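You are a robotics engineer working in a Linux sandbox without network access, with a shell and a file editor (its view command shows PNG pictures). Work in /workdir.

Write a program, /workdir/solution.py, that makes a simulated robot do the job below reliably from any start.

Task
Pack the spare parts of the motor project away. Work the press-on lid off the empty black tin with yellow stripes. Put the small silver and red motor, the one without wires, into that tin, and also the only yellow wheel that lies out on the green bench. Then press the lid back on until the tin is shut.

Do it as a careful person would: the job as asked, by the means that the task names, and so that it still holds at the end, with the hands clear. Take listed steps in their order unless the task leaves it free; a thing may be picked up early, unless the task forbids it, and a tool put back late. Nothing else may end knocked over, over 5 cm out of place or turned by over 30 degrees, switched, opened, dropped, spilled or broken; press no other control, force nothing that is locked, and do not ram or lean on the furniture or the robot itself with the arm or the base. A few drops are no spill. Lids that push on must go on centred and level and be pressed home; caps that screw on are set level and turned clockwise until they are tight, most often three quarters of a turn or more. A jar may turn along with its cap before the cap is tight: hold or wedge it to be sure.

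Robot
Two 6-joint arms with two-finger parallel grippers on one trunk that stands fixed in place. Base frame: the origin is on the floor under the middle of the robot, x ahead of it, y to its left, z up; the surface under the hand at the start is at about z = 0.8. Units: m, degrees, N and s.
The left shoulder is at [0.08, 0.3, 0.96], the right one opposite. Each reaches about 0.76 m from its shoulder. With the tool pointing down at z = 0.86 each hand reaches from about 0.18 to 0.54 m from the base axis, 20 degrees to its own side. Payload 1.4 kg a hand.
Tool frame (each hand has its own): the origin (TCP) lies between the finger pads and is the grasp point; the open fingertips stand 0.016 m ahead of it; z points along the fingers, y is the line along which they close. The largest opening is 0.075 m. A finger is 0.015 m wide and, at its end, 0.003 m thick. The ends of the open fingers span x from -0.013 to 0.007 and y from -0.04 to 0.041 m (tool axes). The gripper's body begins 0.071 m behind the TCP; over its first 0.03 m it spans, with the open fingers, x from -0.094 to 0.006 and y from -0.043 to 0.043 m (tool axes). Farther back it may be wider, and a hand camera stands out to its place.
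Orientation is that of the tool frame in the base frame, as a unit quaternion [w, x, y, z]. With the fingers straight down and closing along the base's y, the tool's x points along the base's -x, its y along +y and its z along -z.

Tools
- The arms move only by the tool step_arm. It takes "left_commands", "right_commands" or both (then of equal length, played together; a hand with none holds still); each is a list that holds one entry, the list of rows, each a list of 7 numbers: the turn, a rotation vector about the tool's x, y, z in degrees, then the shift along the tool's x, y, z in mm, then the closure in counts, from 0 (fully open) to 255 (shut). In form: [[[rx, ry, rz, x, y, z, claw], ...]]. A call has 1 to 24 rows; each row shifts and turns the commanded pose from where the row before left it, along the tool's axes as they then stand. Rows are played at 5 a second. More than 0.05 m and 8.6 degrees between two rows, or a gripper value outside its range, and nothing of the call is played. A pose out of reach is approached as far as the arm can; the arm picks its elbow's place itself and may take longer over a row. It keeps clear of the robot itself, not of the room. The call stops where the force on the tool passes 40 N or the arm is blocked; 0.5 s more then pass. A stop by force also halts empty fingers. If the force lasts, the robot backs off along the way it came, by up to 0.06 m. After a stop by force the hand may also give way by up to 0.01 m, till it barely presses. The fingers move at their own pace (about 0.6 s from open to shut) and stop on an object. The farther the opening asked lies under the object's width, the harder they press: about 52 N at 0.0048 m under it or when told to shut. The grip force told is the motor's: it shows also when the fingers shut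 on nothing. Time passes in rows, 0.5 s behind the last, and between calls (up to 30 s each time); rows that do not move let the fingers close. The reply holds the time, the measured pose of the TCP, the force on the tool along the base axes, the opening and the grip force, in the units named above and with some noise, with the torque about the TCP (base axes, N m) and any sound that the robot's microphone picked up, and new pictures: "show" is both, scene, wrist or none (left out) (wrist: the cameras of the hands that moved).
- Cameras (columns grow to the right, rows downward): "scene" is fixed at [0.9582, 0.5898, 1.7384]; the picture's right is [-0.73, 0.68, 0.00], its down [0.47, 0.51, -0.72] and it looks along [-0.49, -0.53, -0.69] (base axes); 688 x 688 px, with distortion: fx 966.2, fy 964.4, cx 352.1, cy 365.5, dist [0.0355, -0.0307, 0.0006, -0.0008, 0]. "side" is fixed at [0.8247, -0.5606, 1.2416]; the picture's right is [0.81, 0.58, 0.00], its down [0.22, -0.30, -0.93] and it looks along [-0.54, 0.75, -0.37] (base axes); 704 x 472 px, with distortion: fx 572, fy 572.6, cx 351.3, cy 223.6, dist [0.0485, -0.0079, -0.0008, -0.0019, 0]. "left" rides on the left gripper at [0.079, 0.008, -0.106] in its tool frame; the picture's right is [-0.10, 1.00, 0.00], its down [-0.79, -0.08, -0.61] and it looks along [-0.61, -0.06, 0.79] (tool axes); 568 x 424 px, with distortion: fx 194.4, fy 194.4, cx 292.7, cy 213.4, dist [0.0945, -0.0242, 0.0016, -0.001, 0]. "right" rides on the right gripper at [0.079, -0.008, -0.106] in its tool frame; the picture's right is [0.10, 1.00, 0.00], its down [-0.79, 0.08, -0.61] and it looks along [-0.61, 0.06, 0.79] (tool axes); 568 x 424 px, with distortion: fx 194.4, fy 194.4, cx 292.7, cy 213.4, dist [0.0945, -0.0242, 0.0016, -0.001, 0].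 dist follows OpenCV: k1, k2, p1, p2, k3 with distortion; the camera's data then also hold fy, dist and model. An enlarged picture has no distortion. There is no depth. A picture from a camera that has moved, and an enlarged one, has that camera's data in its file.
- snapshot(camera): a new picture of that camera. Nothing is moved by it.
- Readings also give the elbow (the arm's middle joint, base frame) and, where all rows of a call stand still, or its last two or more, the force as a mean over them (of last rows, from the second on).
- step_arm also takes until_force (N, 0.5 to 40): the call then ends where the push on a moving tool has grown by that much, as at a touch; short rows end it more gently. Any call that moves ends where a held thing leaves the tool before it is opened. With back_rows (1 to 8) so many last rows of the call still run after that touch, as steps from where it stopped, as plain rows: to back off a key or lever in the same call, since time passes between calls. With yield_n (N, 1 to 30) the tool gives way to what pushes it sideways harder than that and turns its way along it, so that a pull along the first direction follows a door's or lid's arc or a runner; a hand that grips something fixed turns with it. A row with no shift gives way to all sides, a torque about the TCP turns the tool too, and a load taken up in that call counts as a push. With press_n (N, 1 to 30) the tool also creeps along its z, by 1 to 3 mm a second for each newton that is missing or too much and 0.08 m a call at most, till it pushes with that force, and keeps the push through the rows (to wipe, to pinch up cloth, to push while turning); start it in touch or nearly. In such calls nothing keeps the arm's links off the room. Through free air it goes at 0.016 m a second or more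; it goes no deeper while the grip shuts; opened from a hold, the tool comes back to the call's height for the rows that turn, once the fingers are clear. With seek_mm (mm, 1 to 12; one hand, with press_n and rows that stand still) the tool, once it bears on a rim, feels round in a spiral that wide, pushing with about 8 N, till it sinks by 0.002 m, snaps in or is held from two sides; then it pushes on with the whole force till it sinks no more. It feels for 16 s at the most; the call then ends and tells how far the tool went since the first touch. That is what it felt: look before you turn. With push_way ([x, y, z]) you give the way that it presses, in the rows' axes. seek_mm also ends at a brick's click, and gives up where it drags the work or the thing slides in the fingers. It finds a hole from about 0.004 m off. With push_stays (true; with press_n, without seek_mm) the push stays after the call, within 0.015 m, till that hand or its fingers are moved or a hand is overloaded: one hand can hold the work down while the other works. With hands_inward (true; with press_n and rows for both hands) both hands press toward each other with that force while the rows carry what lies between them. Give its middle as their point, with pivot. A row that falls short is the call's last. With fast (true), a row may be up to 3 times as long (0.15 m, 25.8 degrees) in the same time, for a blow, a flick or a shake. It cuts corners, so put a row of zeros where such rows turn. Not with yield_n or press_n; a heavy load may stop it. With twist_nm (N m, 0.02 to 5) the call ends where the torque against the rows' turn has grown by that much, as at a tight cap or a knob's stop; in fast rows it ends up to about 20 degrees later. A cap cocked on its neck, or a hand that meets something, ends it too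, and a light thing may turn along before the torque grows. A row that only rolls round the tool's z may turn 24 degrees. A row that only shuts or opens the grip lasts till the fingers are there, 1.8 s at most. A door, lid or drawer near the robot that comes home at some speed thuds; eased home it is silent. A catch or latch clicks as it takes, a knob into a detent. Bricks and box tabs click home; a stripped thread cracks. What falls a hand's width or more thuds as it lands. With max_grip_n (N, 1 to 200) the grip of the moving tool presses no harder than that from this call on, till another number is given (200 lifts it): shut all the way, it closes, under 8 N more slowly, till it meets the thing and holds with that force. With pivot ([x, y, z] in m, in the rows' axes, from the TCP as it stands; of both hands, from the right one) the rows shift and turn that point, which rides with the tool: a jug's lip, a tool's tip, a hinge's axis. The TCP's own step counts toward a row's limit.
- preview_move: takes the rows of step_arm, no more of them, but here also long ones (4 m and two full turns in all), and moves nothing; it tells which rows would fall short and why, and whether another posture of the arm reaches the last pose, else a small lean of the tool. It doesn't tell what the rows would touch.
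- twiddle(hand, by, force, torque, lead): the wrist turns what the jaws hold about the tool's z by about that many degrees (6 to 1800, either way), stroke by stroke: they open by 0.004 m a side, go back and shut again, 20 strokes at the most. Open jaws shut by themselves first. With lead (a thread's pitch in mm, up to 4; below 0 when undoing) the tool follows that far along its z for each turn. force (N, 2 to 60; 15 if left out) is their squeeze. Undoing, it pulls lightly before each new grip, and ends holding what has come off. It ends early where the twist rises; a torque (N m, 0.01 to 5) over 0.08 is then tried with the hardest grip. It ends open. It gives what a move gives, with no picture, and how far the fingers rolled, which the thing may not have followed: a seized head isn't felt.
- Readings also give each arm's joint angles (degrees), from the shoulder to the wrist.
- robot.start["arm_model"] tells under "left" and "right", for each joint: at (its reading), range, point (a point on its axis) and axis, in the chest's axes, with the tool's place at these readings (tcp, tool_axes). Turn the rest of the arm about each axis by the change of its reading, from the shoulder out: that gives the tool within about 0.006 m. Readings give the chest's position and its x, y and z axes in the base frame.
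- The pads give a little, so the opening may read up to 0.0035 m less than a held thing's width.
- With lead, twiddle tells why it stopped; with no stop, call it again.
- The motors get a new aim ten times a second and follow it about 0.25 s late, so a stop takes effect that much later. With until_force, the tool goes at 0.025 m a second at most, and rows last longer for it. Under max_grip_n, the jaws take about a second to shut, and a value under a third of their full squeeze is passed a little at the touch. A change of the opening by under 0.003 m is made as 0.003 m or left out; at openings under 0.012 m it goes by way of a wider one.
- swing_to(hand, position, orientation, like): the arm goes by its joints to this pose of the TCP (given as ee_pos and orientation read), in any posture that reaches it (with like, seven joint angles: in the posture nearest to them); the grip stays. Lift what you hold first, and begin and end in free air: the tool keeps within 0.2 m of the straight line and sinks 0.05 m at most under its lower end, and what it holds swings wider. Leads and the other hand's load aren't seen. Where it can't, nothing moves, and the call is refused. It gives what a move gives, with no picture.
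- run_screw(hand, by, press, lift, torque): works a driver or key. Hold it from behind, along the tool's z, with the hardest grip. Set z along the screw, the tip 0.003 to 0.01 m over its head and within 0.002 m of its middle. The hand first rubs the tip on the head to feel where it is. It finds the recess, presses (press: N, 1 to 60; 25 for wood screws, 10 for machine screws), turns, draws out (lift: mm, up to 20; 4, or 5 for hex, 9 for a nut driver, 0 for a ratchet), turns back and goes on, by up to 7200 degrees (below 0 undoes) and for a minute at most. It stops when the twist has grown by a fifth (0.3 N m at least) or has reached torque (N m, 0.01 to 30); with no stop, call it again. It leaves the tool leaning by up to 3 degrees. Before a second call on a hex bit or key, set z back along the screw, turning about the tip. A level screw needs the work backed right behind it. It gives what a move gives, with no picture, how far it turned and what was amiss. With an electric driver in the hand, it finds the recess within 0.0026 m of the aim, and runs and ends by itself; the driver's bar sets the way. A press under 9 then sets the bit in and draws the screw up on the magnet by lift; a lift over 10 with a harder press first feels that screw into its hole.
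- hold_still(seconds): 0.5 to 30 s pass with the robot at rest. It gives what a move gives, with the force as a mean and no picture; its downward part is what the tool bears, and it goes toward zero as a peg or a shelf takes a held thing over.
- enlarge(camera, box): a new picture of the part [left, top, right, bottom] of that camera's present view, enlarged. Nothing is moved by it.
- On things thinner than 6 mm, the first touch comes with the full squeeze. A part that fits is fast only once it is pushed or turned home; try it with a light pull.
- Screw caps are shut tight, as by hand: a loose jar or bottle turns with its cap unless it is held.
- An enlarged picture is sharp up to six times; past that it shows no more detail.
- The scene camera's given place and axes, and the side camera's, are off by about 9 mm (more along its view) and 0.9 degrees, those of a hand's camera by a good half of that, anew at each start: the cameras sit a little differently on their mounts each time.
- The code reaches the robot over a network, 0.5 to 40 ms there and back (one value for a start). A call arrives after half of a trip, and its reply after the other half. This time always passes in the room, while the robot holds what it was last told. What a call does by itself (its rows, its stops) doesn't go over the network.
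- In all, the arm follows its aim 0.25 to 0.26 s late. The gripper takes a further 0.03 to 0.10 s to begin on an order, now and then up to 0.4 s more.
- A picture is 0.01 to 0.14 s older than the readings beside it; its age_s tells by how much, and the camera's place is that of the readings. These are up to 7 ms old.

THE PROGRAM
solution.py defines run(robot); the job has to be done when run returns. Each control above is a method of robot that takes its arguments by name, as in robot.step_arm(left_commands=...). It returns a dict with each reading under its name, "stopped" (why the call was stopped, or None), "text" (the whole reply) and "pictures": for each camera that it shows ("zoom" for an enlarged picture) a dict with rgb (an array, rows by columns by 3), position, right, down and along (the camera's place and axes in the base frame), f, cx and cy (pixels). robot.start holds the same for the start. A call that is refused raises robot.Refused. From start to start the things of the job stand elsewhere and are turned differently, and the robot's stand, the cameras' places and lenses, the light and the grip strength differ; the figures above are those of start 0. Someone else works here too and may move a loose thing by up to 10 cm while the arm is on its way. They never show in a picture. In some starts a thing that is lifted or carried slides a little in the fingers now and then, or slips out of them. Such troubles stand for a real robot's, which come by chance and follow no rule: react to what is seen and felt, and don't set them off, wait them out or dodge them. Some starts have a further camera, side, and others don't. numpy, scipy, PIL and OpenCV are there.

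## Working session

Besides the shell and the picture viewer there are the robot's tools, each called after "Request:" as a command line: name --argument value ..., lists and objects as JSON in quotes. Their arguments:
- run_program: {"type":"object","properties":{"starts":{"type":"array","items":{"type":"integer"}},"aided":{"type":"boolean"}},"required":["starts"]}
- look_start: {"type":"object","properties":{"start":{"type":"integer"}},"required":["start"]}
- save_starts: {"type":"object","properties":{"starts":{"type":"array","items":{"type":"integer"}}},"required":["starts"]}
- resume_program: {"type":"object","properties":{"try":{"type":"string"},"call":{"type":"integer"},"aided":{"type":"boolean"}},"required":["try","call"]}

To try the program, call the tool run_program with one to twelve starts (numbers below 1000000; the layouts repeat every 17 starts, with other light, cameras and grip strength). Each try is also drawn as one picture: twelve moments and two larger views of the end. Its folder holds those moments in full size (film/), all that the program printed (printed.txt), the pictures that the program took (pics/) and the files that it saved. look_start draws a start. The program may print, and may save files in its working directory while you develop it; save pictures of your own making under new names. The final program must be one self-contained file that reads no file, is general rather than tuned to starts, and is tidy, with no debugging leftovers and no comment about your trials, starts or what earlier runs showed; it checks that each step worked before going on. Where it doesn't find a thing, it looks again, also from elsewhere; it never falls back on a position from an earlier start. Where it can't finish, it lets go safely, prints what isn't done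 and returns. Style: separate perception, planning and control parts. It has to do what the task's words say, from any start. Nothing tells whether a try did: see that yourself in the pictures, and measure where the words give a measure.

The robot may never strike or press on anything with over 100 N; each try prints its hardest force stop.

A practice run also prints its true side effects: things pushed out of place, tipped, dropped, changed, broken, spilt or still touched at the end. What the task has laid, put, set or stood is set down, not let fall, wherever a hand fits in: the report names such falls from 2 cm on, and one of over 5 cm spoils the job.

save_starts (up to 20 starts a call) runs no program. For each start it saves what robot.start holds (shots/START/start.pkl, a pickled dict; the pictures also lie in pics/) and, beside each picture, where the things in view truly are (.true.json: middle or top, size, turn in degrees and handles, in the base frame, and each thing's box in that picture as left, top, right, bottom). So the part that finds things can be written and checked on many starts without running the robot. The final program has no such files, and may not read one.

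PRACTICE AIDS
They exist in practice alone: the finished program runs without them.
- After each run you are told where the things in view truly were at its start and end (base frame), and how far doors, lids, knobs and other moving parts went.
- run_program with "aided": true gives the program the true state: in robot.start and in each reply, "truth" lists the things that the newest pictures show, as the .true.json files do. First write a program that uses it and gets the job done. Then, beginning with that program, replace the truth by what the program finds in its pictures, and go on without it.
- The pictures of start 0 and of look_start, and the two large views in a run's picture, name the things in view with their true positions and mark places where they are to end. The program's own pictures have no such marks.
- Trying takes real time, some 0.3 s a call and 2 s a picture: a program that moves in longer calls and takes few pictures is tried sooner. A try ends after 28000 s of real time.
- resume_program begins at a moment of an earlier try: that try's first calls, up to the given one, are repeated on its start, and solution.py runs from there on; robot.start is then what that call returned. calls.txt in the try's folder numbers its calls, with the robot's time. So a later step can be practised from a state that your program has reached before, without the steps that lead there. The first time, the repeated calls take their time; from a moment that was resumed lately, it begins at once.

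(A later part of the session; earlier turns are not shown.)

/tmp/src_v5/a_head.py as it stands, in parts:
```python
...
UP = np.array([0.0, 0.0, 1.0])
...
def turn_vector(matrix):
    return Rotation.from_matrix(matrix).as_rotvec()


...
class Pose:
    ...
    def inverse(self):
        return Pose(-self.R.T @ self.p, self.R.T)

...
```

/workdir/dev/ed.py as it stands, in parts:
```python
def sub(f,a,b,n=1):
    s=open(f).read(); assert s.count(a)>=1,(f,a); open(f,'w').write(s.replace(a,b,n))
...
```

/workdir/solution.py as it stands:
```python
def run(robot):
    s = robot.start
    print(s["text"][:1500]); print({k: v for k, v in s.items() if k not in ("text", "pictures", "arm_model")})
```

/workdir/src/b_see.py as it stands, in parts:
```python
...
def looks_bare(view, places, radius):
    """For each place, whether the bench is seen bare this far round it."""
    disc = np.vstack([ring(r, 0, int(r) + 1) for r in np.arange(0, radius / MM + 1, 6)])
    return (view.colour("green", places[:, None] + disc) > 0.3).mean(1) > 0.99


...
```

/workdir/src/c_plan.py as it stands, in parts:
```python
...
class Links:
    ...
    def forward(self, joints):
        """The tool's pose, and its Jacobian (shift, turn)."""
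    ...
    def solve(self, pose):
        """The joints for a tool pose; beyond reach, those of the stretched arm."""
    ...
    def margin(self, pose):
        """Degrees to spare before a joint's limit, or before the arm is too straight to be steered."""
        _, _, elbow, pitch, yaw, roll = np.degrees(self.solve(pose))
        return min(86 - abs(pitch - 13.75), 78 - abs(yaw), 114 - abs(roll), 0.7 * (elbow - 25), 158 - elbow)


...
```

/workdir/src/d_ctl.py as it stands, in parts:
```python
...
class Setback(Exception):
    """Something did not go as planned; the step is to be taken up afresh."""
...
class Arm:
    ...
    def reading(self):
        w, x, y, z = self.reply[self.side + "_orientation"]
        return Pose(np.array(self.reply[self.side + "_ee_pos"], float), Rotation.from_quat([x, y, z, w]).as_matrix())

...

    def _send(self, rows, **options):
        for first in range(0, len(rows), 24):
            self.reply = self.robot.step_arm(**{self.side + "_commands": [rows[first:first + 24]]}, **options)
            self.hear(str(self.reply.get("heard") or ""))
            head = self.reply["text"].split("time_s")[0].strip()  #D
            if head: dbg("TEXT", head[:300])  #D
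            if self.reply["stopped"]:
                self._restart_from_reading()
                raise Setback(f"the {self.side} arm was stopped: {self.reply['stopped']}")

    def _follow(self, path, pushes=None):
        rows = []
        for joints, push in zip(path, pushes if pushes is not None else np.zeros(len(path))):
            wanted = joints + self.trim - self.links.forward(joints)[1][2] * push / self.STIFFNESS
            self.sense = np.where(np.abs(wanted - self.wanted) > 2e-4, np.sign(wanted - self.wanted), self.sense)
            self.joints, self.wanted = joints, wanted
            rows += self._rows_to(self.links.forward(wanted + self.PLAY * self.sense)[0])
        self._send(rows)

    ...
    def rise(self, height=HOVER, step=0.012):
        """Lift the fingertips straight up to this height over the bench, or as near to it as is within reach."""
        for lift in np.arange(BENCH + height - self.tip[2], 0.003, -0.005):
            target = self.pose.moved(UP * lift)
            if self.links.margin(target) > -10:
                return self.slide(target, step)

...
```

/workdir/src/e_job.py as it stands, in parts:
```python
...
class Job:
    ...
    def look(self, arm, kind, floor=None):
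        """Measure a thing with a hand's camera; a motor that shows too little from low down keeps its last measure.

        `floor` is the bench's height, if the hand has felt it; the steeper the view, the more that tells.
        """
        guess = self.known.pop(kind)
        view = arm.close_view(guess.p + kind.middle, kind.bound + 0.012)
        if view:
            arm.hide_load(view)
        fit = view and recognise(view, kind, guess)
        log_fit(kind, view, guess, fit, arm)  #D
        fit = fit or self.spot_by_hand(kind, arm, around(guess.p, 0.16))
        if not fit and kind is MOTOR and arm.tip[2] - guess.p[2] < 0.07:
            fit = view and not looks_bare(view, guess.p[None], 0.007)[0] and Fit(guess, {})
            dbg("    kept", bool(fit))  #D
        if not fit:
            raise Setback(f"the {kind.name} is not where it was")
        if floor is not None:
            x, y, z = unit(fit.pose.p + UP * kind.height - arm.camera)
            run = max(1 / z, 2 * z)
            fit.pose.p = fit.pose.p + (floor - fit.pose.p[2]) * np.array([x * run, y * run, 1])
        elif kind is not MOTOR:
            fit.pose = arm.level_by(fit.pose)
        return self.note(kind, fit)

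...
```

```bash
cd /workdir && cat src/a_head.py src/c_plan.py; cat dev/ed.py; ls dev; ls | tail -30
```

```text
"""Pack the spare motor and the yellow wheel into the tin, and press its lid back on.

The arms' readings are too rough for this work, so every grip is steered by the hand's own camera,
which is first tied to the fingertips that it sees. Shapes are given in mm, all else in m, N and degrees.
"""
import contextlib
import copy
import functools
import itertools
from dataclasses import dataclass
from typing import Callable

import cv2
import numpy as np
from scipy.ndimage import gaussian_filter1d, map_coordinates
from scipy.spatial.transform import Rotation

MM = 1e-3
UP = np.array([0.0, 0.0, 1.0])
BENCH = 0.80


# ---------------------------------------------------------------- geometry

def unit(v):
    v = np.asarray(v, float)
    return v / np.linalg.norm(v, axis=-1, keepdims=True)


def turn(vector):
    return Rotation.from_rotvec(vector).as_matrix()


def turn_vector(matrix):
    return Rotation.from_matrix(matrix).as_rotvec()


def yawed(yaw):
    return turn(UP * np.radians(yaw))


def upright(axis):
    """The smallest rotation that takes the vertical to `axis`."""
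    cross = np.cross(UP, unit(axis))
    sine = np.linalg.norm(cross)
    return np.eye(3) if sine < 1e-9 else turn(cross / sine * np.arctan2(sine, unit(axis)[2]))


def heading(yaw):
    angle = np.radians(yaw)
    return np.stack([np.cos(angle), np.sin(angle), np.zeros_like(angle)], -1)


def bearing(vector):
    return np.degrees(np.arctan2(vector[1], vector[0]))


def apart(a, b):
    """The level distance between points."""
    return np.linalg.norm((np.asarray(a) - b)[..., :2], axis=-1)


def ring(radius, height, count=12):
    """Points of a level circle that is given in mm."""
    return (heading(np.arange(count) * 360 / count) * radius + UP * height) * MM


def bench_grid(x_range, y_range, step):
    x, y = np.meshgrid(np.arange(*x_range, step), np.arange(*y_range, step))
    return np.column_stack([x.ravel(), y.ravel(), np.full(x.size, BENCH)])


@dataclass
class Pose:
    p: np.ndarray
    R: np.ndarray

    def __matmul__(self, other):
        return Pose(self.p + self.R @ other.p, self.R @ other.R)

    def inverse(self):
        return Pose(-self.R.T @ self.p, self.R.T)

    def apply(self, points):
        return np.asarray(points, float) @ self.R.T + self.p

    def moved(self, shift=(0, 0, 0), spin=(0, 0, 0)):
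        return Pose(self.p + np.asarray(shift, float), turn(spin) @ self.R)

    def toward(self, other, share):
        return self.moved((other.p - self.p) * share, turn_vector(other.R @ self.R.T) * share)

    def angle_to(self, other):
        return np.degrees(np.linalg.norm(turn_vector(other.R @ self.R.T)))

    @property
    def axis(self):
        return self.R[:, 2]

    @property
    def lean(self):
        return np.degrees(np.arccos(np.clip(self.R[2, 2], -1, 1)))


IDENTITY = Pose(np.zeros(3), np.eye(3))


def standing(point):
    return Pose(np.array(point, float), np.eye(3))


# ---------------------------------------------------------------- planning

HOVER = 0.115
TIN_TOP = 0.071
ANY_YAW = tuple((yaw, 0) for yaw in range(-180, 180, 10))


def lengthwise(*offsets):
    """Yaws that lie this far off a thing's length, each with its cost."""
    return tuple(sorted({(end + side * off, off ** 2 / 40) for end in (0, 180) for off in offsets for side in (-1, 1)}))


class Links:
    """One arm's kinematics. Joints, in radians: swivel, shoulder, elbow, wrist pitch, wrist yaw, roll."""
    REACH_OUT, UPPER, LOWER, WRIST, HAND, CRANK = 0.02, 0.264, 0.2522, 0.074, 0.1662, 0.044

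    def __init__(self, base):
        self.base = np.array(base, float)

    def forward(self, joints):
        """The tool's pose, and its Jacobian (shift, turn)."""
        swivel, shoulder, elbow, pitch, yaw, roll = joints
        out = heading(np.degrees(swivel))
        across = np.cross(UP, out)
        upper, lower, wrist = (np.sin(a) * out + np.cos(a) * UP for a in np.cumsum([shoulder, elbow, pitch]))
        pivots = self.base + np.cumsum([0 * UP, self.REACH_OUT * out, self.UPPER * upper, self.LOWER * lower,
                                        self.WRIST * wrist, 0 * UP], 0)
        z = np.cos(yaw) * wrist + np.sin(yaw) * across
        yaw_axis = np.cross(wrist, across)
        x = -turn(-z * roll) @ yaw_axis
        tcp = pivots[-1] + self.HAND * z + self.CRANK * x
        axes = np.array([UP, across, across, across, yaw_axis, -z])
        return Pose(tcp, np.column_stack([x, np.cross(z, x), z])), np.hstack([np.cross(axes, tcp - pivots), axes]).T

    def solve(self, pose):
        """The joints for a tool pose; beyond reach, those of the stretched arm."""
        x, _, z = pose.R.T
        wrist = pose.p - self.HAND * z - self.CRANK * x - self.base
        swivel = np.arctan2(wrist[1], wrist[0])
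        out = np.array([np.cos(swivel), np.sin(swivel), 0])
        slope = np.arctan2(z @ out, z[2]) % (2 * np.pi)
        yaw_axis = np.sin(slope) * UP - np.cos(slope) * out
        radius = wrist @ out - self.REACH_OUT - self.WRIST * np.sin(slope)
        height = wrist[2] - self.WRIST * np.cos(slope)
        bend = (radius ** 2 + height ** 2 - self.UPPER ** 2 - self.LOWER ** 2) / (2 * self.UPPER * self.LOWER)
        elbow = np.arccos(np.clip(bend, -1, 1))
        raised = np.arctan2(self.LOWER * np.sin(elbow), self.UPPER + self.LOWER * np.cos(elbow))
        shoulder = np.arctan2(radius, height) - raised
        yaw = np.arcsin(z[1] * out[0] - z[0] * out[1])
        roll = np.arctan2(np.cross(yaw_axis, x) @ z, -yaw_axis @ x)
        return np.array([swivel, shoulder, elbow, slope - shoulder - elbow, yaw, roll])

    def margin(self, pose):
        """Degrees to spare before a joint's limit, or before the arm is too straight to be steered."""
        _, _, elbow, pitch, yaw, roll = np.degrees(self.solve(pose))
        return min(86 - abs(pitch - 13.75), 78 - abs(yaw), 114 - abs(roll), 0.7 * (elbow - 25), 158 - elbow)


def on_bench(thing):
    return Pose(np.array([*thing.p[:2], BENCH]), thing.R)


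def tool_axes(yaw, tilt):
    """Fingers down, leaning by `tilt` toward the heading `yaw`; the hand's camera trails behind them."""
    return Rotation.from_euler("yz", [-tilt, yaw], degrees=True).as_matrix() @ np.diag([-1.0, 1, -1])


@dataclass
class Stance:
    """How a hand stands to a thing, in the thing's own frame."""
    yaw: float
    tilt: float
    opening: float = 0.075
    ahead: float = 0.0
    merit: float = 0.0

    def over(self, thing, height):
        """The tool's pose with the fingertips this high over the thing's foot, and `ahead` of its middle."""
        axes = tool_axes(self.yaw, self.tilt)
        return thing @ Pose(heading(self.yaw) * self.ahead + UP * height - axes @ TIP, axes)

    def room(self, thing, height, obstacles):
        """The least distance from the hand to upright things, given as (kind, pose)."""
        points = self.over(on_bench(thing), height).apply(hand_points(self.opening))
        return min((np.maximum(apart(points, pose.p) - kind.radius, points[:, 2] - BENCH - kind.height).min()
                    for kind, pose in obstacles), default=1.0)

    @property
    def heel(self):
        """How far the lowest corner of the fingertips lies under their middle."""
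        return 0.006 * abs(np.sin(np.radians(self.tilt)))


CAMERA = np.array([0.079, 0.0, -0.106])


def finger_points(width):
    sections = np.array(FINGER_SECTIONS)
    points = []
    for back in np.arange(0, 63, 2.0):
        far, thick = (np.interp(back, sections[:, 0], sections[:, k]) for k in (1, 2))
        points += [[x, side * (width / MM / 2 + y), 16 - back]
                   for x in np.linspace(far, 6, 5) for y in (0, thick) for side in (-1, 1)]
    return np.array(points) * MM


@functools.lru_cache(maxsize=None)
def hand_points(width):
    """Points on the fingers, the gripper's body, the camera and its line of sight, in the tool frame."""
    body = itertools.product(np.linspace(-0.095, 0.006, 5), np.linspace(-0.043, 0.043, 4), [-0.066])
    camera = CAMERA + np.array(list(itertools.product([-0.02, 0.02], repeat=3)))
    return np.vstack([finger_points(width), list(body), camera, np.linspace(TIP, CAMERA, 14)])


def choose_stance(links, thing, height, tilts, yaws=ANY_YAW, opening=0.075, obstacles=(), shunned=()):
    """The stance with most room for the joints and the hand, or None; one that lacks room comes last.

    The first tilt is the one preferred; each yaw comes with a cost, and so do poses near the `shunned` ones.
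    """
    thing, stances = on_bench(thing), []
    outward = unit((thing.p - links.base) * [1, 1, 0])
    for (yaw, cost), tilt in itertools.product(yaws, tilts):
        stance = Stance(yaw, tilt, opening)
        low = stance.over(thing, height)
        margin = min(links.margin(low), links.margin(stance.over(thing, HOVER)))
        if margin >= 0:
            room = stance.room(thing, height, obstacles)
            cost += 12 * sum(low.angle_to(pose) < 15 and apart(low.p, pose.p) < 0.06 for pose in shunned)
            cost += 0.6 * abs(tilt - tilts[0]) + 1000 * (room < 0.003)
            stance.merit = min(margin, 18) + min(room / MM, 25) + 3 * outward @ thing.R @ heading(yaw) - cost
            stances.append(stance)
    return max(stances, key=lambda stance: stance.merit, default=None)


def deepest_entry(tilt, width, mouth=0.031):
    """How deep fingers this wide apart get into the tin, and how far past its middle their tips then are."""
    points = (finger_points(width) - TIP) @ tool_axes(0, tilt).T
    for depth in np.arange(0.060, 0.010, -0.001):
        inside = points[points[:, 2] < depth]
        ahead = min(np.arange(-0.008, 0.0081, 0.001), key=lambda x: apart(inside, [-x, 0, 0]).max())
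        if apart(inside, [-ahead, 0, 0]).max() < mouth:
            return depth, ahead
    return 0.010, 0.0


def rank_spots(near, obstacles, bases, room):
    """Places on the bench with this much room round them and in easy reach from these shoulders, nearest first."""
    spots = bench_grid((0.28, 0.56), (-0.42, 0.43), 0.02)
    for kind, pose in obstacles:
        spots = spots[apart(spots, pose.p) > kind.radius + room]
    for base in bases:
        spots = spots[(apart(spots, base) > 0.29) & (apart(spots, base) < 0.50)]
    return spots[np.argsort(apart(spots, near) + np.max([apart(spots, base) for base in bases], 0))]


def sub(f,a,b,n=1):
    s=open(f).read(); assert s.count(a)>=1,(f,a); open(f,'w').write(s.replace(a,b,n))
def between(f,a,b,new):
    s=open(f).read(); i=s.index(a); j=s.index(b,i); open(f,'w').write(s[:i]+new+s[j:])
A,B,C,D,J=('/workdir/src/'+n for n in ('a_head.py','b_see.py','c_plan.py','d_ctl.py','e_job.py'))
arm.py
base.py
build.py
c0.py
debug.py
drop.py
e1.py
e10.py
e11.py
e12.py
e2.py
e3.py
e4.py
e5.py
e6.py
e7.py
e8.py
e9.py
ed.py
geo.py
ik.py
k.py
lib.py
mont.py
p0.py
p1.py
p2.py
p3.py
s2.py
s3.py
show.py
t1.py
t2.py
t3.py
t4.py
t5.py
t6.py
t7.py
t8.py
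t9.py
t_all.py
t_amber.py
t_c.py
t_fing.py
t_fing2.py
t_m.py
t_m2.py
t_m3.py
t_m4.py
t_m5.py
t_m6.py
t_obj.py
t_off.py
t_off2.py
t_open.py
t_reach.py
t_tin.py
t_w2.py
t_w3.py
t_wide.py
t_x.py
tip.py
vis.py
x1.py
x2.py
x3.py
x4.py
dev
pics
runs
shots
solution.py
src
start0
```

```bash
cd /workdir && grep -n "def looks_bare" -A32 src/b_see.py; grep -rh "TEXT" */043*/printed.txt 2>/dev/null | sort | uniq -c | sort -rn | head -20; ls -d */ | head -30
```

```text
491:def looks_bare(view, places, radius):
492-    """For each place, whether the bench is seen bare this far round it."""
493-    disc = np.vstack([ring(r, 0, int(r) + 1) for r in np.arange(0, radius / MM + 1, 6)])
494-    return (view.colour("green", places[:, None] + disc) > 0.3).mean(1) > 0.99
495-
496-
497-# ---------------------------------------------------------------- perception: the hand's own fingers
498-
499-TIP = np.array([0.0, 0.0, 0.016])
500-FINGER_SECTIONS = ((0, -5, 2.7), (24, -31, 7), (43, -51, 14), (55, -72, 19), (62, -95, 21))
501-
502-
503-def finger_solids(width):
504-    """Each finger's corners in the tool frame, from its sections (back from the tip, far edge, thickness)."""
505-    return [np.array([[x, side * (width / MM / 2 + y), 16 - back] for back, far, thick in FINGER_SECTIONS
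506-                      for x in (6, far) for y in (0, thick)]) * MM for side in (-1, 1)]
507-
508-
509-def fingertips(width):
510-    def model(_eye):
511-        back, edges = np.arange(2.0, 20.0, 0.75), []
512-        for name, side in (("minus", -1), ("plus", 1)):
513-            outer = [[6.0, side * (width / MM / 2 + 2.67 + 0.18 * b), 16 - b] for b in back]
514-            apex = [[6.0, side * (width / MM / 2 + y), 15.6] for y in np.linspace(1.3, 1.9, 8)]
515-            edges += [Edge(name, np.array(outer) * MM, np.tile([0, side * 0.18, -1.0], (len(outer), 1)),
516-                           np.tile([0, side, 0.0], (len(outer), 1)), "bench"),
517-                      Edge(name + " tip", np.array(apex) * MM, np.tile([0, 1.0, 0], (8, 1)),
518-                           np.tile(UP, (8, 1)), "bench")]
519-        return edges
520-    return model
521-
522-
523-def find_fingertips(view, tool, width):
dev/
pics/
runs/
shots/
src/
start0/
```

```bash
cd /workdir && ls runs | tail -8; ls runs/043_start211; grep -h "TEXT" runs/043*/printed.txt runs/042*/printed.txt| cut -c1-260 | head -20; grep -rl "out of reach" runs/*/printed.txt | head -20; cat dev/debug.py; cat dev/drop.py; cat dev/build.py
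```

```text
042_start205
043_start200
043_start201
043_start203
043_start205
043_start206
043_start211
044_start211
calls.txt
film
film.png
log.pkl
pics
printed.txt
solution.py
runs/031_start5/printed.txt
runs/038_start108/printed.txt
runs/039_start103/printed.txt
runs/039_start108/printed.txt
runs/044_start211/printed.txt
import pickle
np.set_printoptions(precision=2, suppress=True, linewidth=200)
STATS, LOG, SPY = [], [], {"n": 0, "truth": {}, "t": 0, "pic": 0}
class Spy:
    def __init__(s, r): s._r = r; s.start = r.start; s.Refused = r.Refused
    def __getattr__(s, name):
        def call(**k):
            SPY["n"] += 1
            r = getattr(s._r, name)(**k)
            SPY["t"] = r.get("time_s", SPY["t"])
            for c in r.get("pictures", {}): SPY["pic"] += 1
            for t in r.get("truth", []): SPY["truth"][t["name"]] = t
            return r
        return call
def dbg(*a): print("[%d]" % SPY["n"], *a)
def log_fit(kind, view, guess, fit, arm=None):
    if not view: return
    tp = lambda p: (p.p.copy(), p.R.copy())
    sh = fit and {n: round(float(fit.share(n)), 2) for n in fit.support}
    LOG.append(dict(pic=SPY["pic"], kind=kind.name, cam=tp(view.pose), guess=tp(guess), fit=fit and tp(fit.pose), share=sh,
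                    hidden=np.packbits(view.hidden), tool=arm and tp(arm.pose), side=arm and arm.side, load=arm and arm.load and arm.load.name,
                    skew=arm and turn_vector(arm.skew.R), truth={k: v for k, v in SPY["truth"].items() if k in ("lid", "empty wax polish tin", "spare motor", "push-on toy wheel")}))
    dbg("    see", kind.name, "#%d" % SPY["pic"], fit and (fit.pose.p / MM).round(1), fit and "lean %.1f" % fit.pose.lean, sh and " ".join("%s %d" % (k, v * 100) for k, v in sh.items()))
def finish():
    pickle.dump(LOG, open("log.pkl", "wb"))
    S = np.array(STATS or [(0, 0, 0)])
    print("calls", SPY["n"], "t", SPY["t"], "looks", len(LOG), "place: n", len(S), "iters %.1f" % S[:, 0].mean(), "unsettled", int((S[:, 1] > S[:, 2]).sum()))
    print("." * 1900)
_carry = Job.carry_to_tin
_dropped = set()
def carry_dropping(self, arm):
    kind = arm.load
    if kind not in _dropped and kind is not LID:
        _dropped.add(kind)
        rng = np.random.default_rng(int(abs(self.known[TIN].p[0]) * 1e6) + len(_dropped))
        stance = self.stance_at_tin(arm, kind, self.known[TIN])
        goal = stance.over(on_bench(self.known[TIN]), HOVER)
        way = unit((arm.tip - goal.apply(TIP)) * [1, 1, 0])
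        off = rng.choice([0.028, 0.036, 0.042, 0.07])
        self.hover(arm, goal.moved(way * off))
        arm.grip(arm.width + 0.008); arm.grip(0, 25)
        dbg("TEST DROP", kind.name, off, arm.width)
        self.robot.snapshot(camera=arm.side)
        raise Setback("test drop")
    return _carry(self, arm)
Job.carry_to_tin = carry_dropping
import glob,sys,re
parts=[open(f).read() for f in sorted(glob.glob('/workdir/src/[a-e]_*.py'))]
src=''.join(parts)
if 'final' in sys.argv:
    src=''.join(l for l in src.splitlines(True) if not l.rstrip().endswith('#D'))
else:
    src+='\n\n'+open('/workdir/dev/debug.py').read()
    for a in sys.argv[1:]: src+='\n'+open(a).read()
open('/workdir/solution.py','w').write(src); compile(src,'s','exec'); print(len(src.splitlines()),'lines')
```

```bash
cd /workdir && grep -n "out of reach" runs/*/printed.txt | cut -c1-420; echo; cat runs/044_start211/printed.txt | cut -c1-900 | head -60
```

```text
runs/031_start5/printed.txt:60:Setback: the tin is out of reach
runs/038_start108/printed.txt:34:Setback: the motor is out of reach
runs/038_start108/printed.txt:36:Setback: the motor is out of reach
runs/038_start108/printed.txt:38:Setback: the motor is out of reach
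runs/038_start108/printed.txt:40:Setback: the motor is out of reach
runs/038_start108/printed.txt:42:Setback: the motor is out of reach
runs/038_start108/printed.txt:44:Setback: the motor is out of reach
runs/039_start103/printed.txt:82:Setback: the motor is out of reach
runs/039_start103/printed.txt:91:Setback: the motor is out of reach
runs/039_start103/printed.txt:100:Setback: the motor is out of reach
runs/039_start103/printed.txt:109:Setback: the motor is out of reach
runs/039_start103/printed.txt:118:Setback: the motor is out of reach
runs/039_start103/printed.txt:127:Setback: the motor is out of reach
runs/039_start108/printed.txt:58:Setback: the motor is out of reach
runs/044_start211/printed.txt:18:right hand out of reach, approached as far as the arm can: row 8 (row 8: joint 4 at its end (1 is at the shoulder); short by 0.012 m and 0.0 degrees)
runs/044_start211/printed.txt:22:{'stopped': None, 'time_s': 134.9, 'left_ee_pos': [0.3312, 0.371, 0.9603], 'left_orientation': [0.003, 0.213, 0.977, 0.002], 'left_ft_force': [-1.3, 0.2, -0.8], 'left_wrist_torque': [0.03, -0.03, -0.01], 'left_width': 0.0751, 'left_finger_force': 0.1, 'left_joint angles': [-9.6, 9.2, 0.0, 99.0, 71.3, 90.1, -34.2], 'left_elbow': [0.1222, 0.3099, 1.221], 'right_ee_pos': [0.486, -0.0258,

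time_s: 134.9
left_ee_pos: [0.3312, 0.371, 0.9603]
left_orientation: [0.003, 0.213, 0.977, 0.002]
left_ft_force: [-1.3, 0.2, -0.8]
left_wrist_torque: [0.03, -0.03, -0.01]
left_width: 0.0751
left_finger_force: 0.1
left_joint angles: [-9.6, 9.2, 0.0, 99.0, 71.3, 90.1, -34.2]
left_elbow: [0.1222, 0.3099, 1.221]
right_ee_pos: [0.486, -0.0258, 0.883]
right_orientation: [-0.24, 0.784, -0.46, -0.34]
right_ft_force: [-5.6, -0.7, -3.9]
right_wrist_torque: [0.25, -0.69, 0.02]
right_width: 0.0545
right_finger_force: 0.1
right_joint angles: [21.7, 60.7, 0.0, 41.0, 81.5, 40.8, -99.0]
right_elbow: [0.2919, -0.2081, 1.089]
right hand out of reach, approached as far as the arm can: row 8 (row 8: joint 4 at its end (1 is at the shoulder); short by 0.012 m and 0.0 degrees)
right joints allow a turn about the tool's z of: [0.0, -10.0]
chest position: [-0.0001, -0.0, 0.9599]
chest axes: [[1.0, 0.0, 0.0], [0.0, 1.0, 0.0], [0.0, 0.0, 1.0]]
{'stopped': None, 'time_s': 134.9, 'left_ee_pos': [0.3312, 0.371, 0.9603], 'left_orientation': [0.003, 0.213, 0.977, 0.002], 'left_ft_force': [-1.3, 0.2, -0.8], 'left_wrist_torque': [0.03, -0.03, -0.01], 'left_width': 0.0751, 'left_finger_force': 0.1, 'left_joint angles': [-9.6, 9.2, 0.0, 99.0, 71.3, 90.1, -34.2], 'left_elbow': [0.1222, 0.3099, 1.221], 'right_ee_pos': [0.486, -0.0258, 0.883], 'right_orientation': [-0.24, 0.784, -0.46, -0.34], 'right_ft_force': [-5.6, -0.7, -3.9], 'right_wrist_torque': [0.25, -0.69, 0.02], 'right_width': 0.0545, 'right_finger_force': 0.1, 'right_joint angles': [21.7, 60.7, 0.0, 41.0, 81.5, 40.8, -99.0], 'right_elbow': [0.2919, -0.2081, 1.089], 'right hand out of reach, approached as far as the arm can': 'row 8 (row 8: joint 4 at its end (1 is at the shoulder); short by 0.012 m and 0.0 degrees)', "right joints allow a turn about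 the tool's z of": [0.0, -10
```

```bash
cd /workdir && python3 - <<'E'
import pickle
s=pickle.load(open('shots/0/start.pkl','rb'))
for j in s['arm_model']['right'] if isinstance(s['arm_model']['right'],list) else s['arm_model']['right'].items(): print(str(j)[:900])
E
grep -n "joints allow\|right_joint" runs/044_start211/printed.txt | cut -c1-200 | head
```

```text
('at', [0.26, 26.77, 0.0, 93.31, 59.75, 89.45, -0.22])
('range', [[-148.0, 173.0], [-88.0, 118.0], [0.0, 0.0], [2.0, 175.0], [-88.0, 88.0], [2.0, 178.0], [-118.0, 118.0]])
('point', [[0.06, -0.3, -0.0409], [0.08, -0.2999, 0.0], [0.08, -0.2999, 0.0], [0.1989, -0.2994, 0.2357], [0.441, -0.2983, 0.1648], [0.4807, -0.2981, 0.091], [0.4413, -0.298, 0.0556]])
('axis', [[0.0, 0.0, 1.0], [-0.0045, 1.0, 0.0], [0.0, 0.0, 0.0], [-0.0045, 1.0, 0.0], [-0.0045, 1.0, 0.0], [-1.0, -0.0045, -0.003], [0.003, 0.0096, -1.0]])
('slides', [False, False, False, False, False, False, False])
('tcp', [0.3977, -0.2971, -0.0756])
('tool_axes', [[-1.0, -0.0082, -0.0031], [-0.0083, 0.9999, 0.0096], [0.003, 0.0096, -1.0]])
16:right_joint angles: [21.7, 60.7, 0.0, 41.0, 81.5, 40.8, -99.0]
19:right joints allow a turn about the tool's z of: [0.0, -10.0]
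22:{'stopped': None, 'time_s': 134.9, 'left_ee_pos': [0.3312, 0.371, 0.9603], 'left_orientation': [0.003, 0.213, 0.977, 0.002], 'left_ft_force': [-1.3, 0.2, -0.8], 'left_wrist_torque': [0.03, -0.03, -
```

```bash
cd /workdir && head -c 600 runs/044_start211/calls.txt; echo; wc -l runs/044_start211/calls.txt; tail -4 runs/044_start211/calls.txt | cut -c1-900; grep -n "engage motor\|Setback\|room\|held up" runs/043_start211/printed.txt | cut -c1-160 | head -40
```

```text
1 0.1 s snapshot
2 0.1 s snapshot
3 0.2 s enlarge
4 0.3 s enlarge
5 1.8 s step_arm
6 4.3 s step_arm
7 5.7 s step_arm
8 8.2 s step_arm
9 8.2 s snapshot
10 8.9 s enlarge
11 9.6 s snapshot
12 9.8 s enlarge
13 10.0 s snapshot
14 10.3 s enlarge
15 15.0 s step_arm
16 15.0 s enlarge
17 19.9 s step_arm
18 23.8 s step_arm
19 23.8 s enlarge
20 25.5 s step_arm
21 26.4 s step_arm
22 27.1 s step_arm
23 27.2 s enlarge
24 28.6 s step_arm
25 28.7 s enlarge
26 30.2 s step_arm
27 30.9 s step_arm
28 30.9 s enlarge
29 32.3 s step_arm
30 33.0 s step_arm
31 33.8 s step_arm
32 34.5 s step_arm
33 35.2 s step_arm
34 3
148 runs/044_start211/calls.txt
145 130.4 s enlarge
146 131.7 s step_arm
147 132.8 s step_arm
148 134.9 s step_arm
31:[67] engage motor right -10 45 0.046 167 [ 537.21 -126.63  800.  ]
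33:[71] engage motor right -10 38 0.046 171 [521.95 -99.86 800.  ]
37:[76]   room 0.054115585138831336
49:Setback: test drop
64:[122] engage motor right 80 45 0.054 -36 [460.42 -18.97 800.  ]
68:[128]   room 0.012937729330843112
80:Setback: the motor is not where it was
101:[180] engage motor right 30 45 0.046 124 [466.1  -34.73 800.  ]
104:Setback: the motor is not where it was
122:[218] engage motor right 0 10 0.046 189 [432.76 -93.48 800.  ]
124:[222] engage motor right -10 10 0.046 173 [410.86 -60.62 800.  ]
127:[227]   room 0.012844642623253542
156:[367]   room 0.027764568150163683
167:Setback: test drop
176:[403]   room -0.004344645534825019
180:[409]   room 0.017479116130065322
209:[457]   room 0.027297532379279406
```

```bash
cd /workdir && python3 dev/build.py final >/dev/null && cp solution.py /tmp/cur_final.py && cat >> solution.py <<'E'


def run(robot):
    arm = Arm(robot, "right", lambda s: None)
    def probe(j):
        pose = arm.links.forward(np.radians(j))[0]
        s = arm.reading.inverse() @ pose
        r = robot.preview_move(right_commands=[[[*np.degrees(turn_vector(s.R)).tolist(), *(s.p / MM).tolist(), 0]]])
        print(j, r["text"].replace("\n", " | ")[:330])
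    for e in (35, 28, 22, 15, 8):
        probe([21.7, 60, e, 85, -49, -99])
    for p in (98, 101, 104, 108):
        probe([21.7, 58, 30, p, -49, -99])
    for p in (101, 104):
        probe([10, 30, 70, p, 0, 0])
E
```

```text
(no output)
```

Request:
run_program --starts '[0]'

```text
start 0: the program ran to its end; ended at 0 s after 12 calls; force stops 0; side effects: none; picture: runs/045_start0/film.png
truly, at the start (base frame, m): empty wax polish tin middle [0.455, 0.015, 0.835], turned -75.0 degrees; spare motor middle [0.515, -0.152, 0.808], turned -90.0 degrees; push-on toy wheel middle [0.524, 0.12, 0.803], turned -104.0 degrees; lolly stick middle [0.603, 0.425, 0.801], turned -92.0 degrees; white motor lead middle [0.664, -0.252, 0.809]; wood offcut middle [0.63, -0.44, 0.805], turned -75.0 degrees; lolly stick middle [0.625, 0.44, 0.801], turned -87.0 degrees; lid middle [0.455, 0.015, 0.873], turned -75.0 degrees; wired motor middle [0.675, -0.223, 0.808], turned 90.0 degrees; blue motor lead middle [0.683, -0.256, 0.809]; hot glue stick middle [0.679, 0.381, 0.803], turned -171.0 degrees; hot glue stick middle [0.696, 0.365, 0.803], turned 177.0 degrees; sawn pine block middle [0.7, -0.385, 0.81], turned 5.0 degrees; wood offcut middle [0.615, -0.53, 0.805], turned -35.0 degrees; hot glue stick middle [0.717, 0.37, 0.803], turned 4.0 degrees; ringed propeller middle [0.669, -0.083, 0.816], turned -90.0 degrees
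truly, at the end (base frame, m): empty wax polish tin middle [0.455, 0.015, 0.835], turned -75.0 degrees; spare motor middle [0.515, -0.152, 0.808], turned -90.0 degrees; push-on toy wheel middle [0.524, 0.12, 0.803], turned -104.0 degrees; lolly stick middle [0.603, 0.425, 0.801], turned -92.0 degrees; white motor lead middle [0.664, -0.252, 0.809]; wood offcut middle [0.63, -0.44, 0.805], turned -75.0 degrees; lolly stick middle [0.625, 0.44, 0.801], turned -87.0 degrees; lid middle [0.455, 0.015, 0.873], turned -75.0 degrees; wired motor middle [0.675, -0.223, 0.808], turned 90.0 degrees; blue motor lead middle [0.683, -0.256, 0.809]; hot glue stick middle [0.679, 0.381, 0.803], turned -171.0 degrees; hot glue stick middle [0.696, 0.365, 0.803], turned 177.0 degrees; sawn pine block middle [0.7, -0.385, 0.81], turned 5.0 degrees; wood offcut middle [0.615, -0.53, 0.805], turned -35.0 degrees; hot glue stick middle [0.717, 0.37, 0.803], turned 4.0 degrees; ringed propeller middle [0.669, -0.083, 0.816], turned -90.0 degrees
[21.7, 60, 35, 85, -49, -99] every row is in reach
[21.7, 60, 28, 85, -49, -99] every row is in reach
[21.7, 60, 22, 85, -49, -99] every row is in reach
[21.7, 60, 15, 85, -49, -99] every row is in reach
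[21.7, 60, 8, 85, -49, -99] every row is in reach
[21.7, 58, 30, 98, -49, -99] every row is in reach
[21.7, 58, 30, 101, -49, -99] every row is in reach
[21.7, 58, 30, 104, -49, -99] every row is in reach
[21.7, 58, 30, 108, -49, -99] right hand would fall short: row 1 (row 1: joint 4 at its end (1 is at the shoulder); short by 0.005 m and 3.0 degrees; no clear posture reaches the last pose from here; it does with the tool turned by [13.0, -3.0, 6.0] degrees about the base axes)
[10, 30, 70, 101, 0, 0] every row is in reach
[10, 30, 70, 104, 0, 0] right hand would fall short: row 1 (row 1: joint 4 at its end (1 is at the shoulder); short by 0.009 m and 2.0 degrees; no clear posture reaches the last pose from here; it does with the tool turned by [11.0, -9.0, -4.0] degrees about the base axes)
```

```bash
cd /workdir && PYTHONPATH=dev python3 - <<'E'
from ed import *
sub(C,'''    REACH_OUT, UPPER, LOWER, WRIST, HAND, CRANK = 0.02, 0.264, 0.2522, 0.074, 0.1662, 0.044
''','''    REACH_OUT, UPPER, LOWER, WRIST, HAND, CRANK = 0.02, 0.264, 0.2522, 0.074, 0.1662, 0.044
    RANGE = np.radians([[-145, -85, 5, -73, -86, -117], [170, 115, 160, 101, 86, 117]])
''')
sub(D,'''    def _send(self, rows, **options):
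        for first in range(0, len(rows), 24):
''','''    def _send(self, rows, **options):
        fell_short = False
        for first in range(0, len(rows), 24):
''')
sub(D,'''                raise Setback(f"the {self.side} arm was stopped: {self.reply['stopped']}")
''','''                raise Setback(f"the {self.side} arm was stopped: {self.reply['stopped']}")
            fell_short |= "out of reach" in self.reply["text"]
        if fell_short:
            dbg("    FELL SHORT", np.degrees(self.wanted))  #D
            self.joints = self.links.solve(self.reading)
            self.wanted = self.joints + self.trim
            self.aim = self.links.forward(self.wanted + self.PLAY * self.sense)[0]
''')
sub(D,'''            wanted = joints + self.trim - self.links.forward(joints)[1][2] * push / self.STIFFNESS
''','''            give = self.links.forward(joints)[1][2] * push / self.STIFFNESS
            wanted = np.clip(joints + self.trim - give, *self.links.RANGE)
''')
sub(D,'''            if self.links.margin(target) > -10:''','''            if self.links.margin(target @ self.skew.inverse()) > -8:''')
sub(J,'''not looks_bare(view, guess.p[None], 0.007)[0] and''','''not looks_bare(view, (guess.p + UP * kind.height)[None], 0.010)[0] and''')
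E
sed -n 1,140p src/b_see.py
```

```text
# ---------------------------------------------------------------- perception: pictures and edge fitting

def given_pose(picture):
    axes = np.column_stack([picture["right"], picture["down"], picture["along"]])
    return Pose(np.array(picture["position"], float), Rotation.from_matrix(axes).as_matrix())


class View:
    """One picture, its camera, and maps of the colours that matter here."""

    def __init__(self, picture, pose=None):
        self.pose = pose or given_pose(picture)
        self.focal = np.array([picture["f"], picture.get("fy", picture["f"])])
        self.centre = np.array([picture["cx"], picture["cy"]])
        self.dist = np.asarray(picture.get("dist", np.zeros(5)), float)
        self.rgb = picture["rgb"]
        self.size = np.array(self.rgb.shape[1::-1])
        self.hidden = np.zeros(self.rgb.shape[:2], np.uint8)
        red, green, blue = cv2.split(cv2.GaussianBlur(self.rgb.astype(np.float32), (0, 0), 0.8))
        total = red + green + blue + 45
        self.maps = {
            "bench": np.clip((green - np.maximum(red, blue)) / total / 0.2, 0, 1),
            "yellow": np.clip((np.minimum(red, green) - blue - 2 * np.maximum(green - red, 0)) / total / 0.1, 0, 1),
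            "red": np.clip((red - green - 1.5 * np.abs(green - blue)) / total / 0.12, 0, 1),
            "warm": (red - blue) / 100,
            "light": total / 500,
        }
        self.maps["green"] = np.clip(self.maps["bench"] * 3 - 0.5, 0, 1)

    def depth(self, points):
        return (np.asarray(points, float) - self.pose.p) @ self.pose.axis

    def project(self, points):
        local = (np.asarray(points, float) - self.pose.p) @ self.pose.R
        depth = np.maximum(local[..., 2], 1e-3)
        x, y = local[..., 0] / depth, local[..., 1] / depth
        k1, k2, p1, p2, _ = self.dist
        r2 = np.minimum(x * x + y * y, 4.0)
        k = 1 + k1 * r2 + k2 * r2 * r2
        bent = [x * k + 2 * p1 * x * y + p2 * (r2 + 2 * x * x), y * k + p1 * (r2 + 2 * y * y) + 2 * p2 * x * y]
        return np.stack(bent, -1) * self.focal + self.centre

    def ray(self, pixels):
        """Directions in the base frame, scaled to unit depth."""
        flat = (np.asarray(pixels, float).reshape(-1, 1, 2) - self.centre) / self.focal
        xy = cv2.undistortPoints(flat, np.eye(3), self.dist).reshape(np.shape(pixels))
        return np.concatenate([xy, np.ones_like(xy[..., :1])], -1) @ self.pose.R.T

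    def on_level(self, pixels, height):
        rays = self.ray(pixels)
        return self.pose.p + rays * ((height - self.pose.p[2]) / rays[..., 2:])

    def scale(self, point):
        """Pixels per metre at a point."""
        return self.focal[0] / max(self.depth(point), 0.02)

    def shows(self, pixels, margin=2):
        inside = np.all((pixels > margin) & (pixels < self.size - 1 - margin), -1)
        column, row = np.moveaxis(np.clip(pixels, 0, self.size - 1).astype(int), -1, 0)
        return inside & (self.hidden[row, column] == 0)

    def sample(self, name, pixels):
        return map_coordinates(self.maps[name], [pixels[..., 1], pixels[..., 0]], order=1, mode="nearest")

    def colour(self, name, points):
        """A map's value where these points are seen; zero where they are out of sight."""
        pixels = self.project(points)
        return self.sample(name, pixels) * self.shows(pixels)

    def hide(self, solids, margin=0.0):
        """Leave out the pixels that these convex solids may cover."""
        for corners in solids:
            corners = corners[self.depth(corners) > 0.01]
            if len(corners) > 2:
                hull = cv2.convexHull(np.clip(self.project(corners), -2e4, 2e4).astype(np.int32))
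                cv2.fillConvexPoly(self.hidden, hull, 1)
                width = min(2 * margin * self.scale(corners.mean(0)), 200)
                cv2.polylines(self.hidden, [hull], True, 1, max(1, int(width)))

    def without(self, solid):
        other = copy.copy(self)
        other.hidden = self.hidden.copy()
        other.hide([solid])
        return other


@dataclass
class Edge:
    """A model edge: points, their tangents, and the way in which the named map rises across it (zero: either way)."""
    name: str
    points: np.ndarray
    tangents: np.ndarray
    rising: np.ndarray
    channel: str
    weight: float = 1.0

    def part(self, keep):
        return Edge(self.name, self.points[keep], self.tangents[keep], self.rising[keep], self.channel, self.weight)


@dataclass
class Fit:
    pose: Pose
    support: dict
    offset: np.ndarray = None

    def share(self, *names):
        """The share of these edges' points that were found where the model has them."""
        found = np.concatenate([self.support.get(name, np.zeros(0)) for name in names])
        return found.mean() if len(found) >= 8 else 0.0

    @property
    def quality(self):
        return np.mean([self.share(name) for name in self.support] or [0.0])


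def find_edge(view, pose, edge, reach):
    """Search across a model edge; gives its points, their image normals, where they were found, and how clearly."""
    pixels = view.project(pose.apply(edge.points))
    along = unit(view.project(pose.apply(edge.points + edge.tangents * 1e-4)) - pixels + 1e-12)
    normals = along[:, ::-1] * [1, -1]
    side = np.sum(normals * (view.project(pose.apply(edge.points + edge.rising * 1e-4)) - pixels), 1)
    normals *= np.where(side < 0, -1, 1)[:, None]
    keep = view.shows(pixels)
    pixels, normals, along = pixels[keep], normals[keep], along[keep]
    steps = np.arange(-int(reach) - 4, int(reach) + 4.1, 0.5)
    line = pixels[:, None] + steps[None, :, None] * normals[:, None]
    profile = np.mean([view.sample(edge.channel, line + k * along[:, None]) for k in (-1.5, 0, 1.5)], 0)
    slope = gaussian_filter1d(profile, 2.0, axis=1, order=1, mode="nearest") * 2
    if not edge.rising.any():
        slope = np.abs(slope)
    score = slope * view.shows(line) * np.exp(-0.5 * (steps / (reach + 1)) ** 2) * (np.abs(steps) <= reach)
    rows, best = np.arange(len(pixels)), np.clip(score.argmax(1), 1, len(steps) - 2)
    before, peak, after = (slope[rows, best + k] for k in (-1, 0, 1))
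    fine = np.clip(0.5 * (before - after) / np.minimum(before - 2 * peak + after, -1e-9), -1, 1)
    found = pixels + (steps[best] + 0.5 * fine)[:, None] * normals
    clarity = np.clip(peak / 0.05 - 0.3, 0, 1) * (score[rows, best] > 0)
    return edge.points[keep], normals, found, clarity
```

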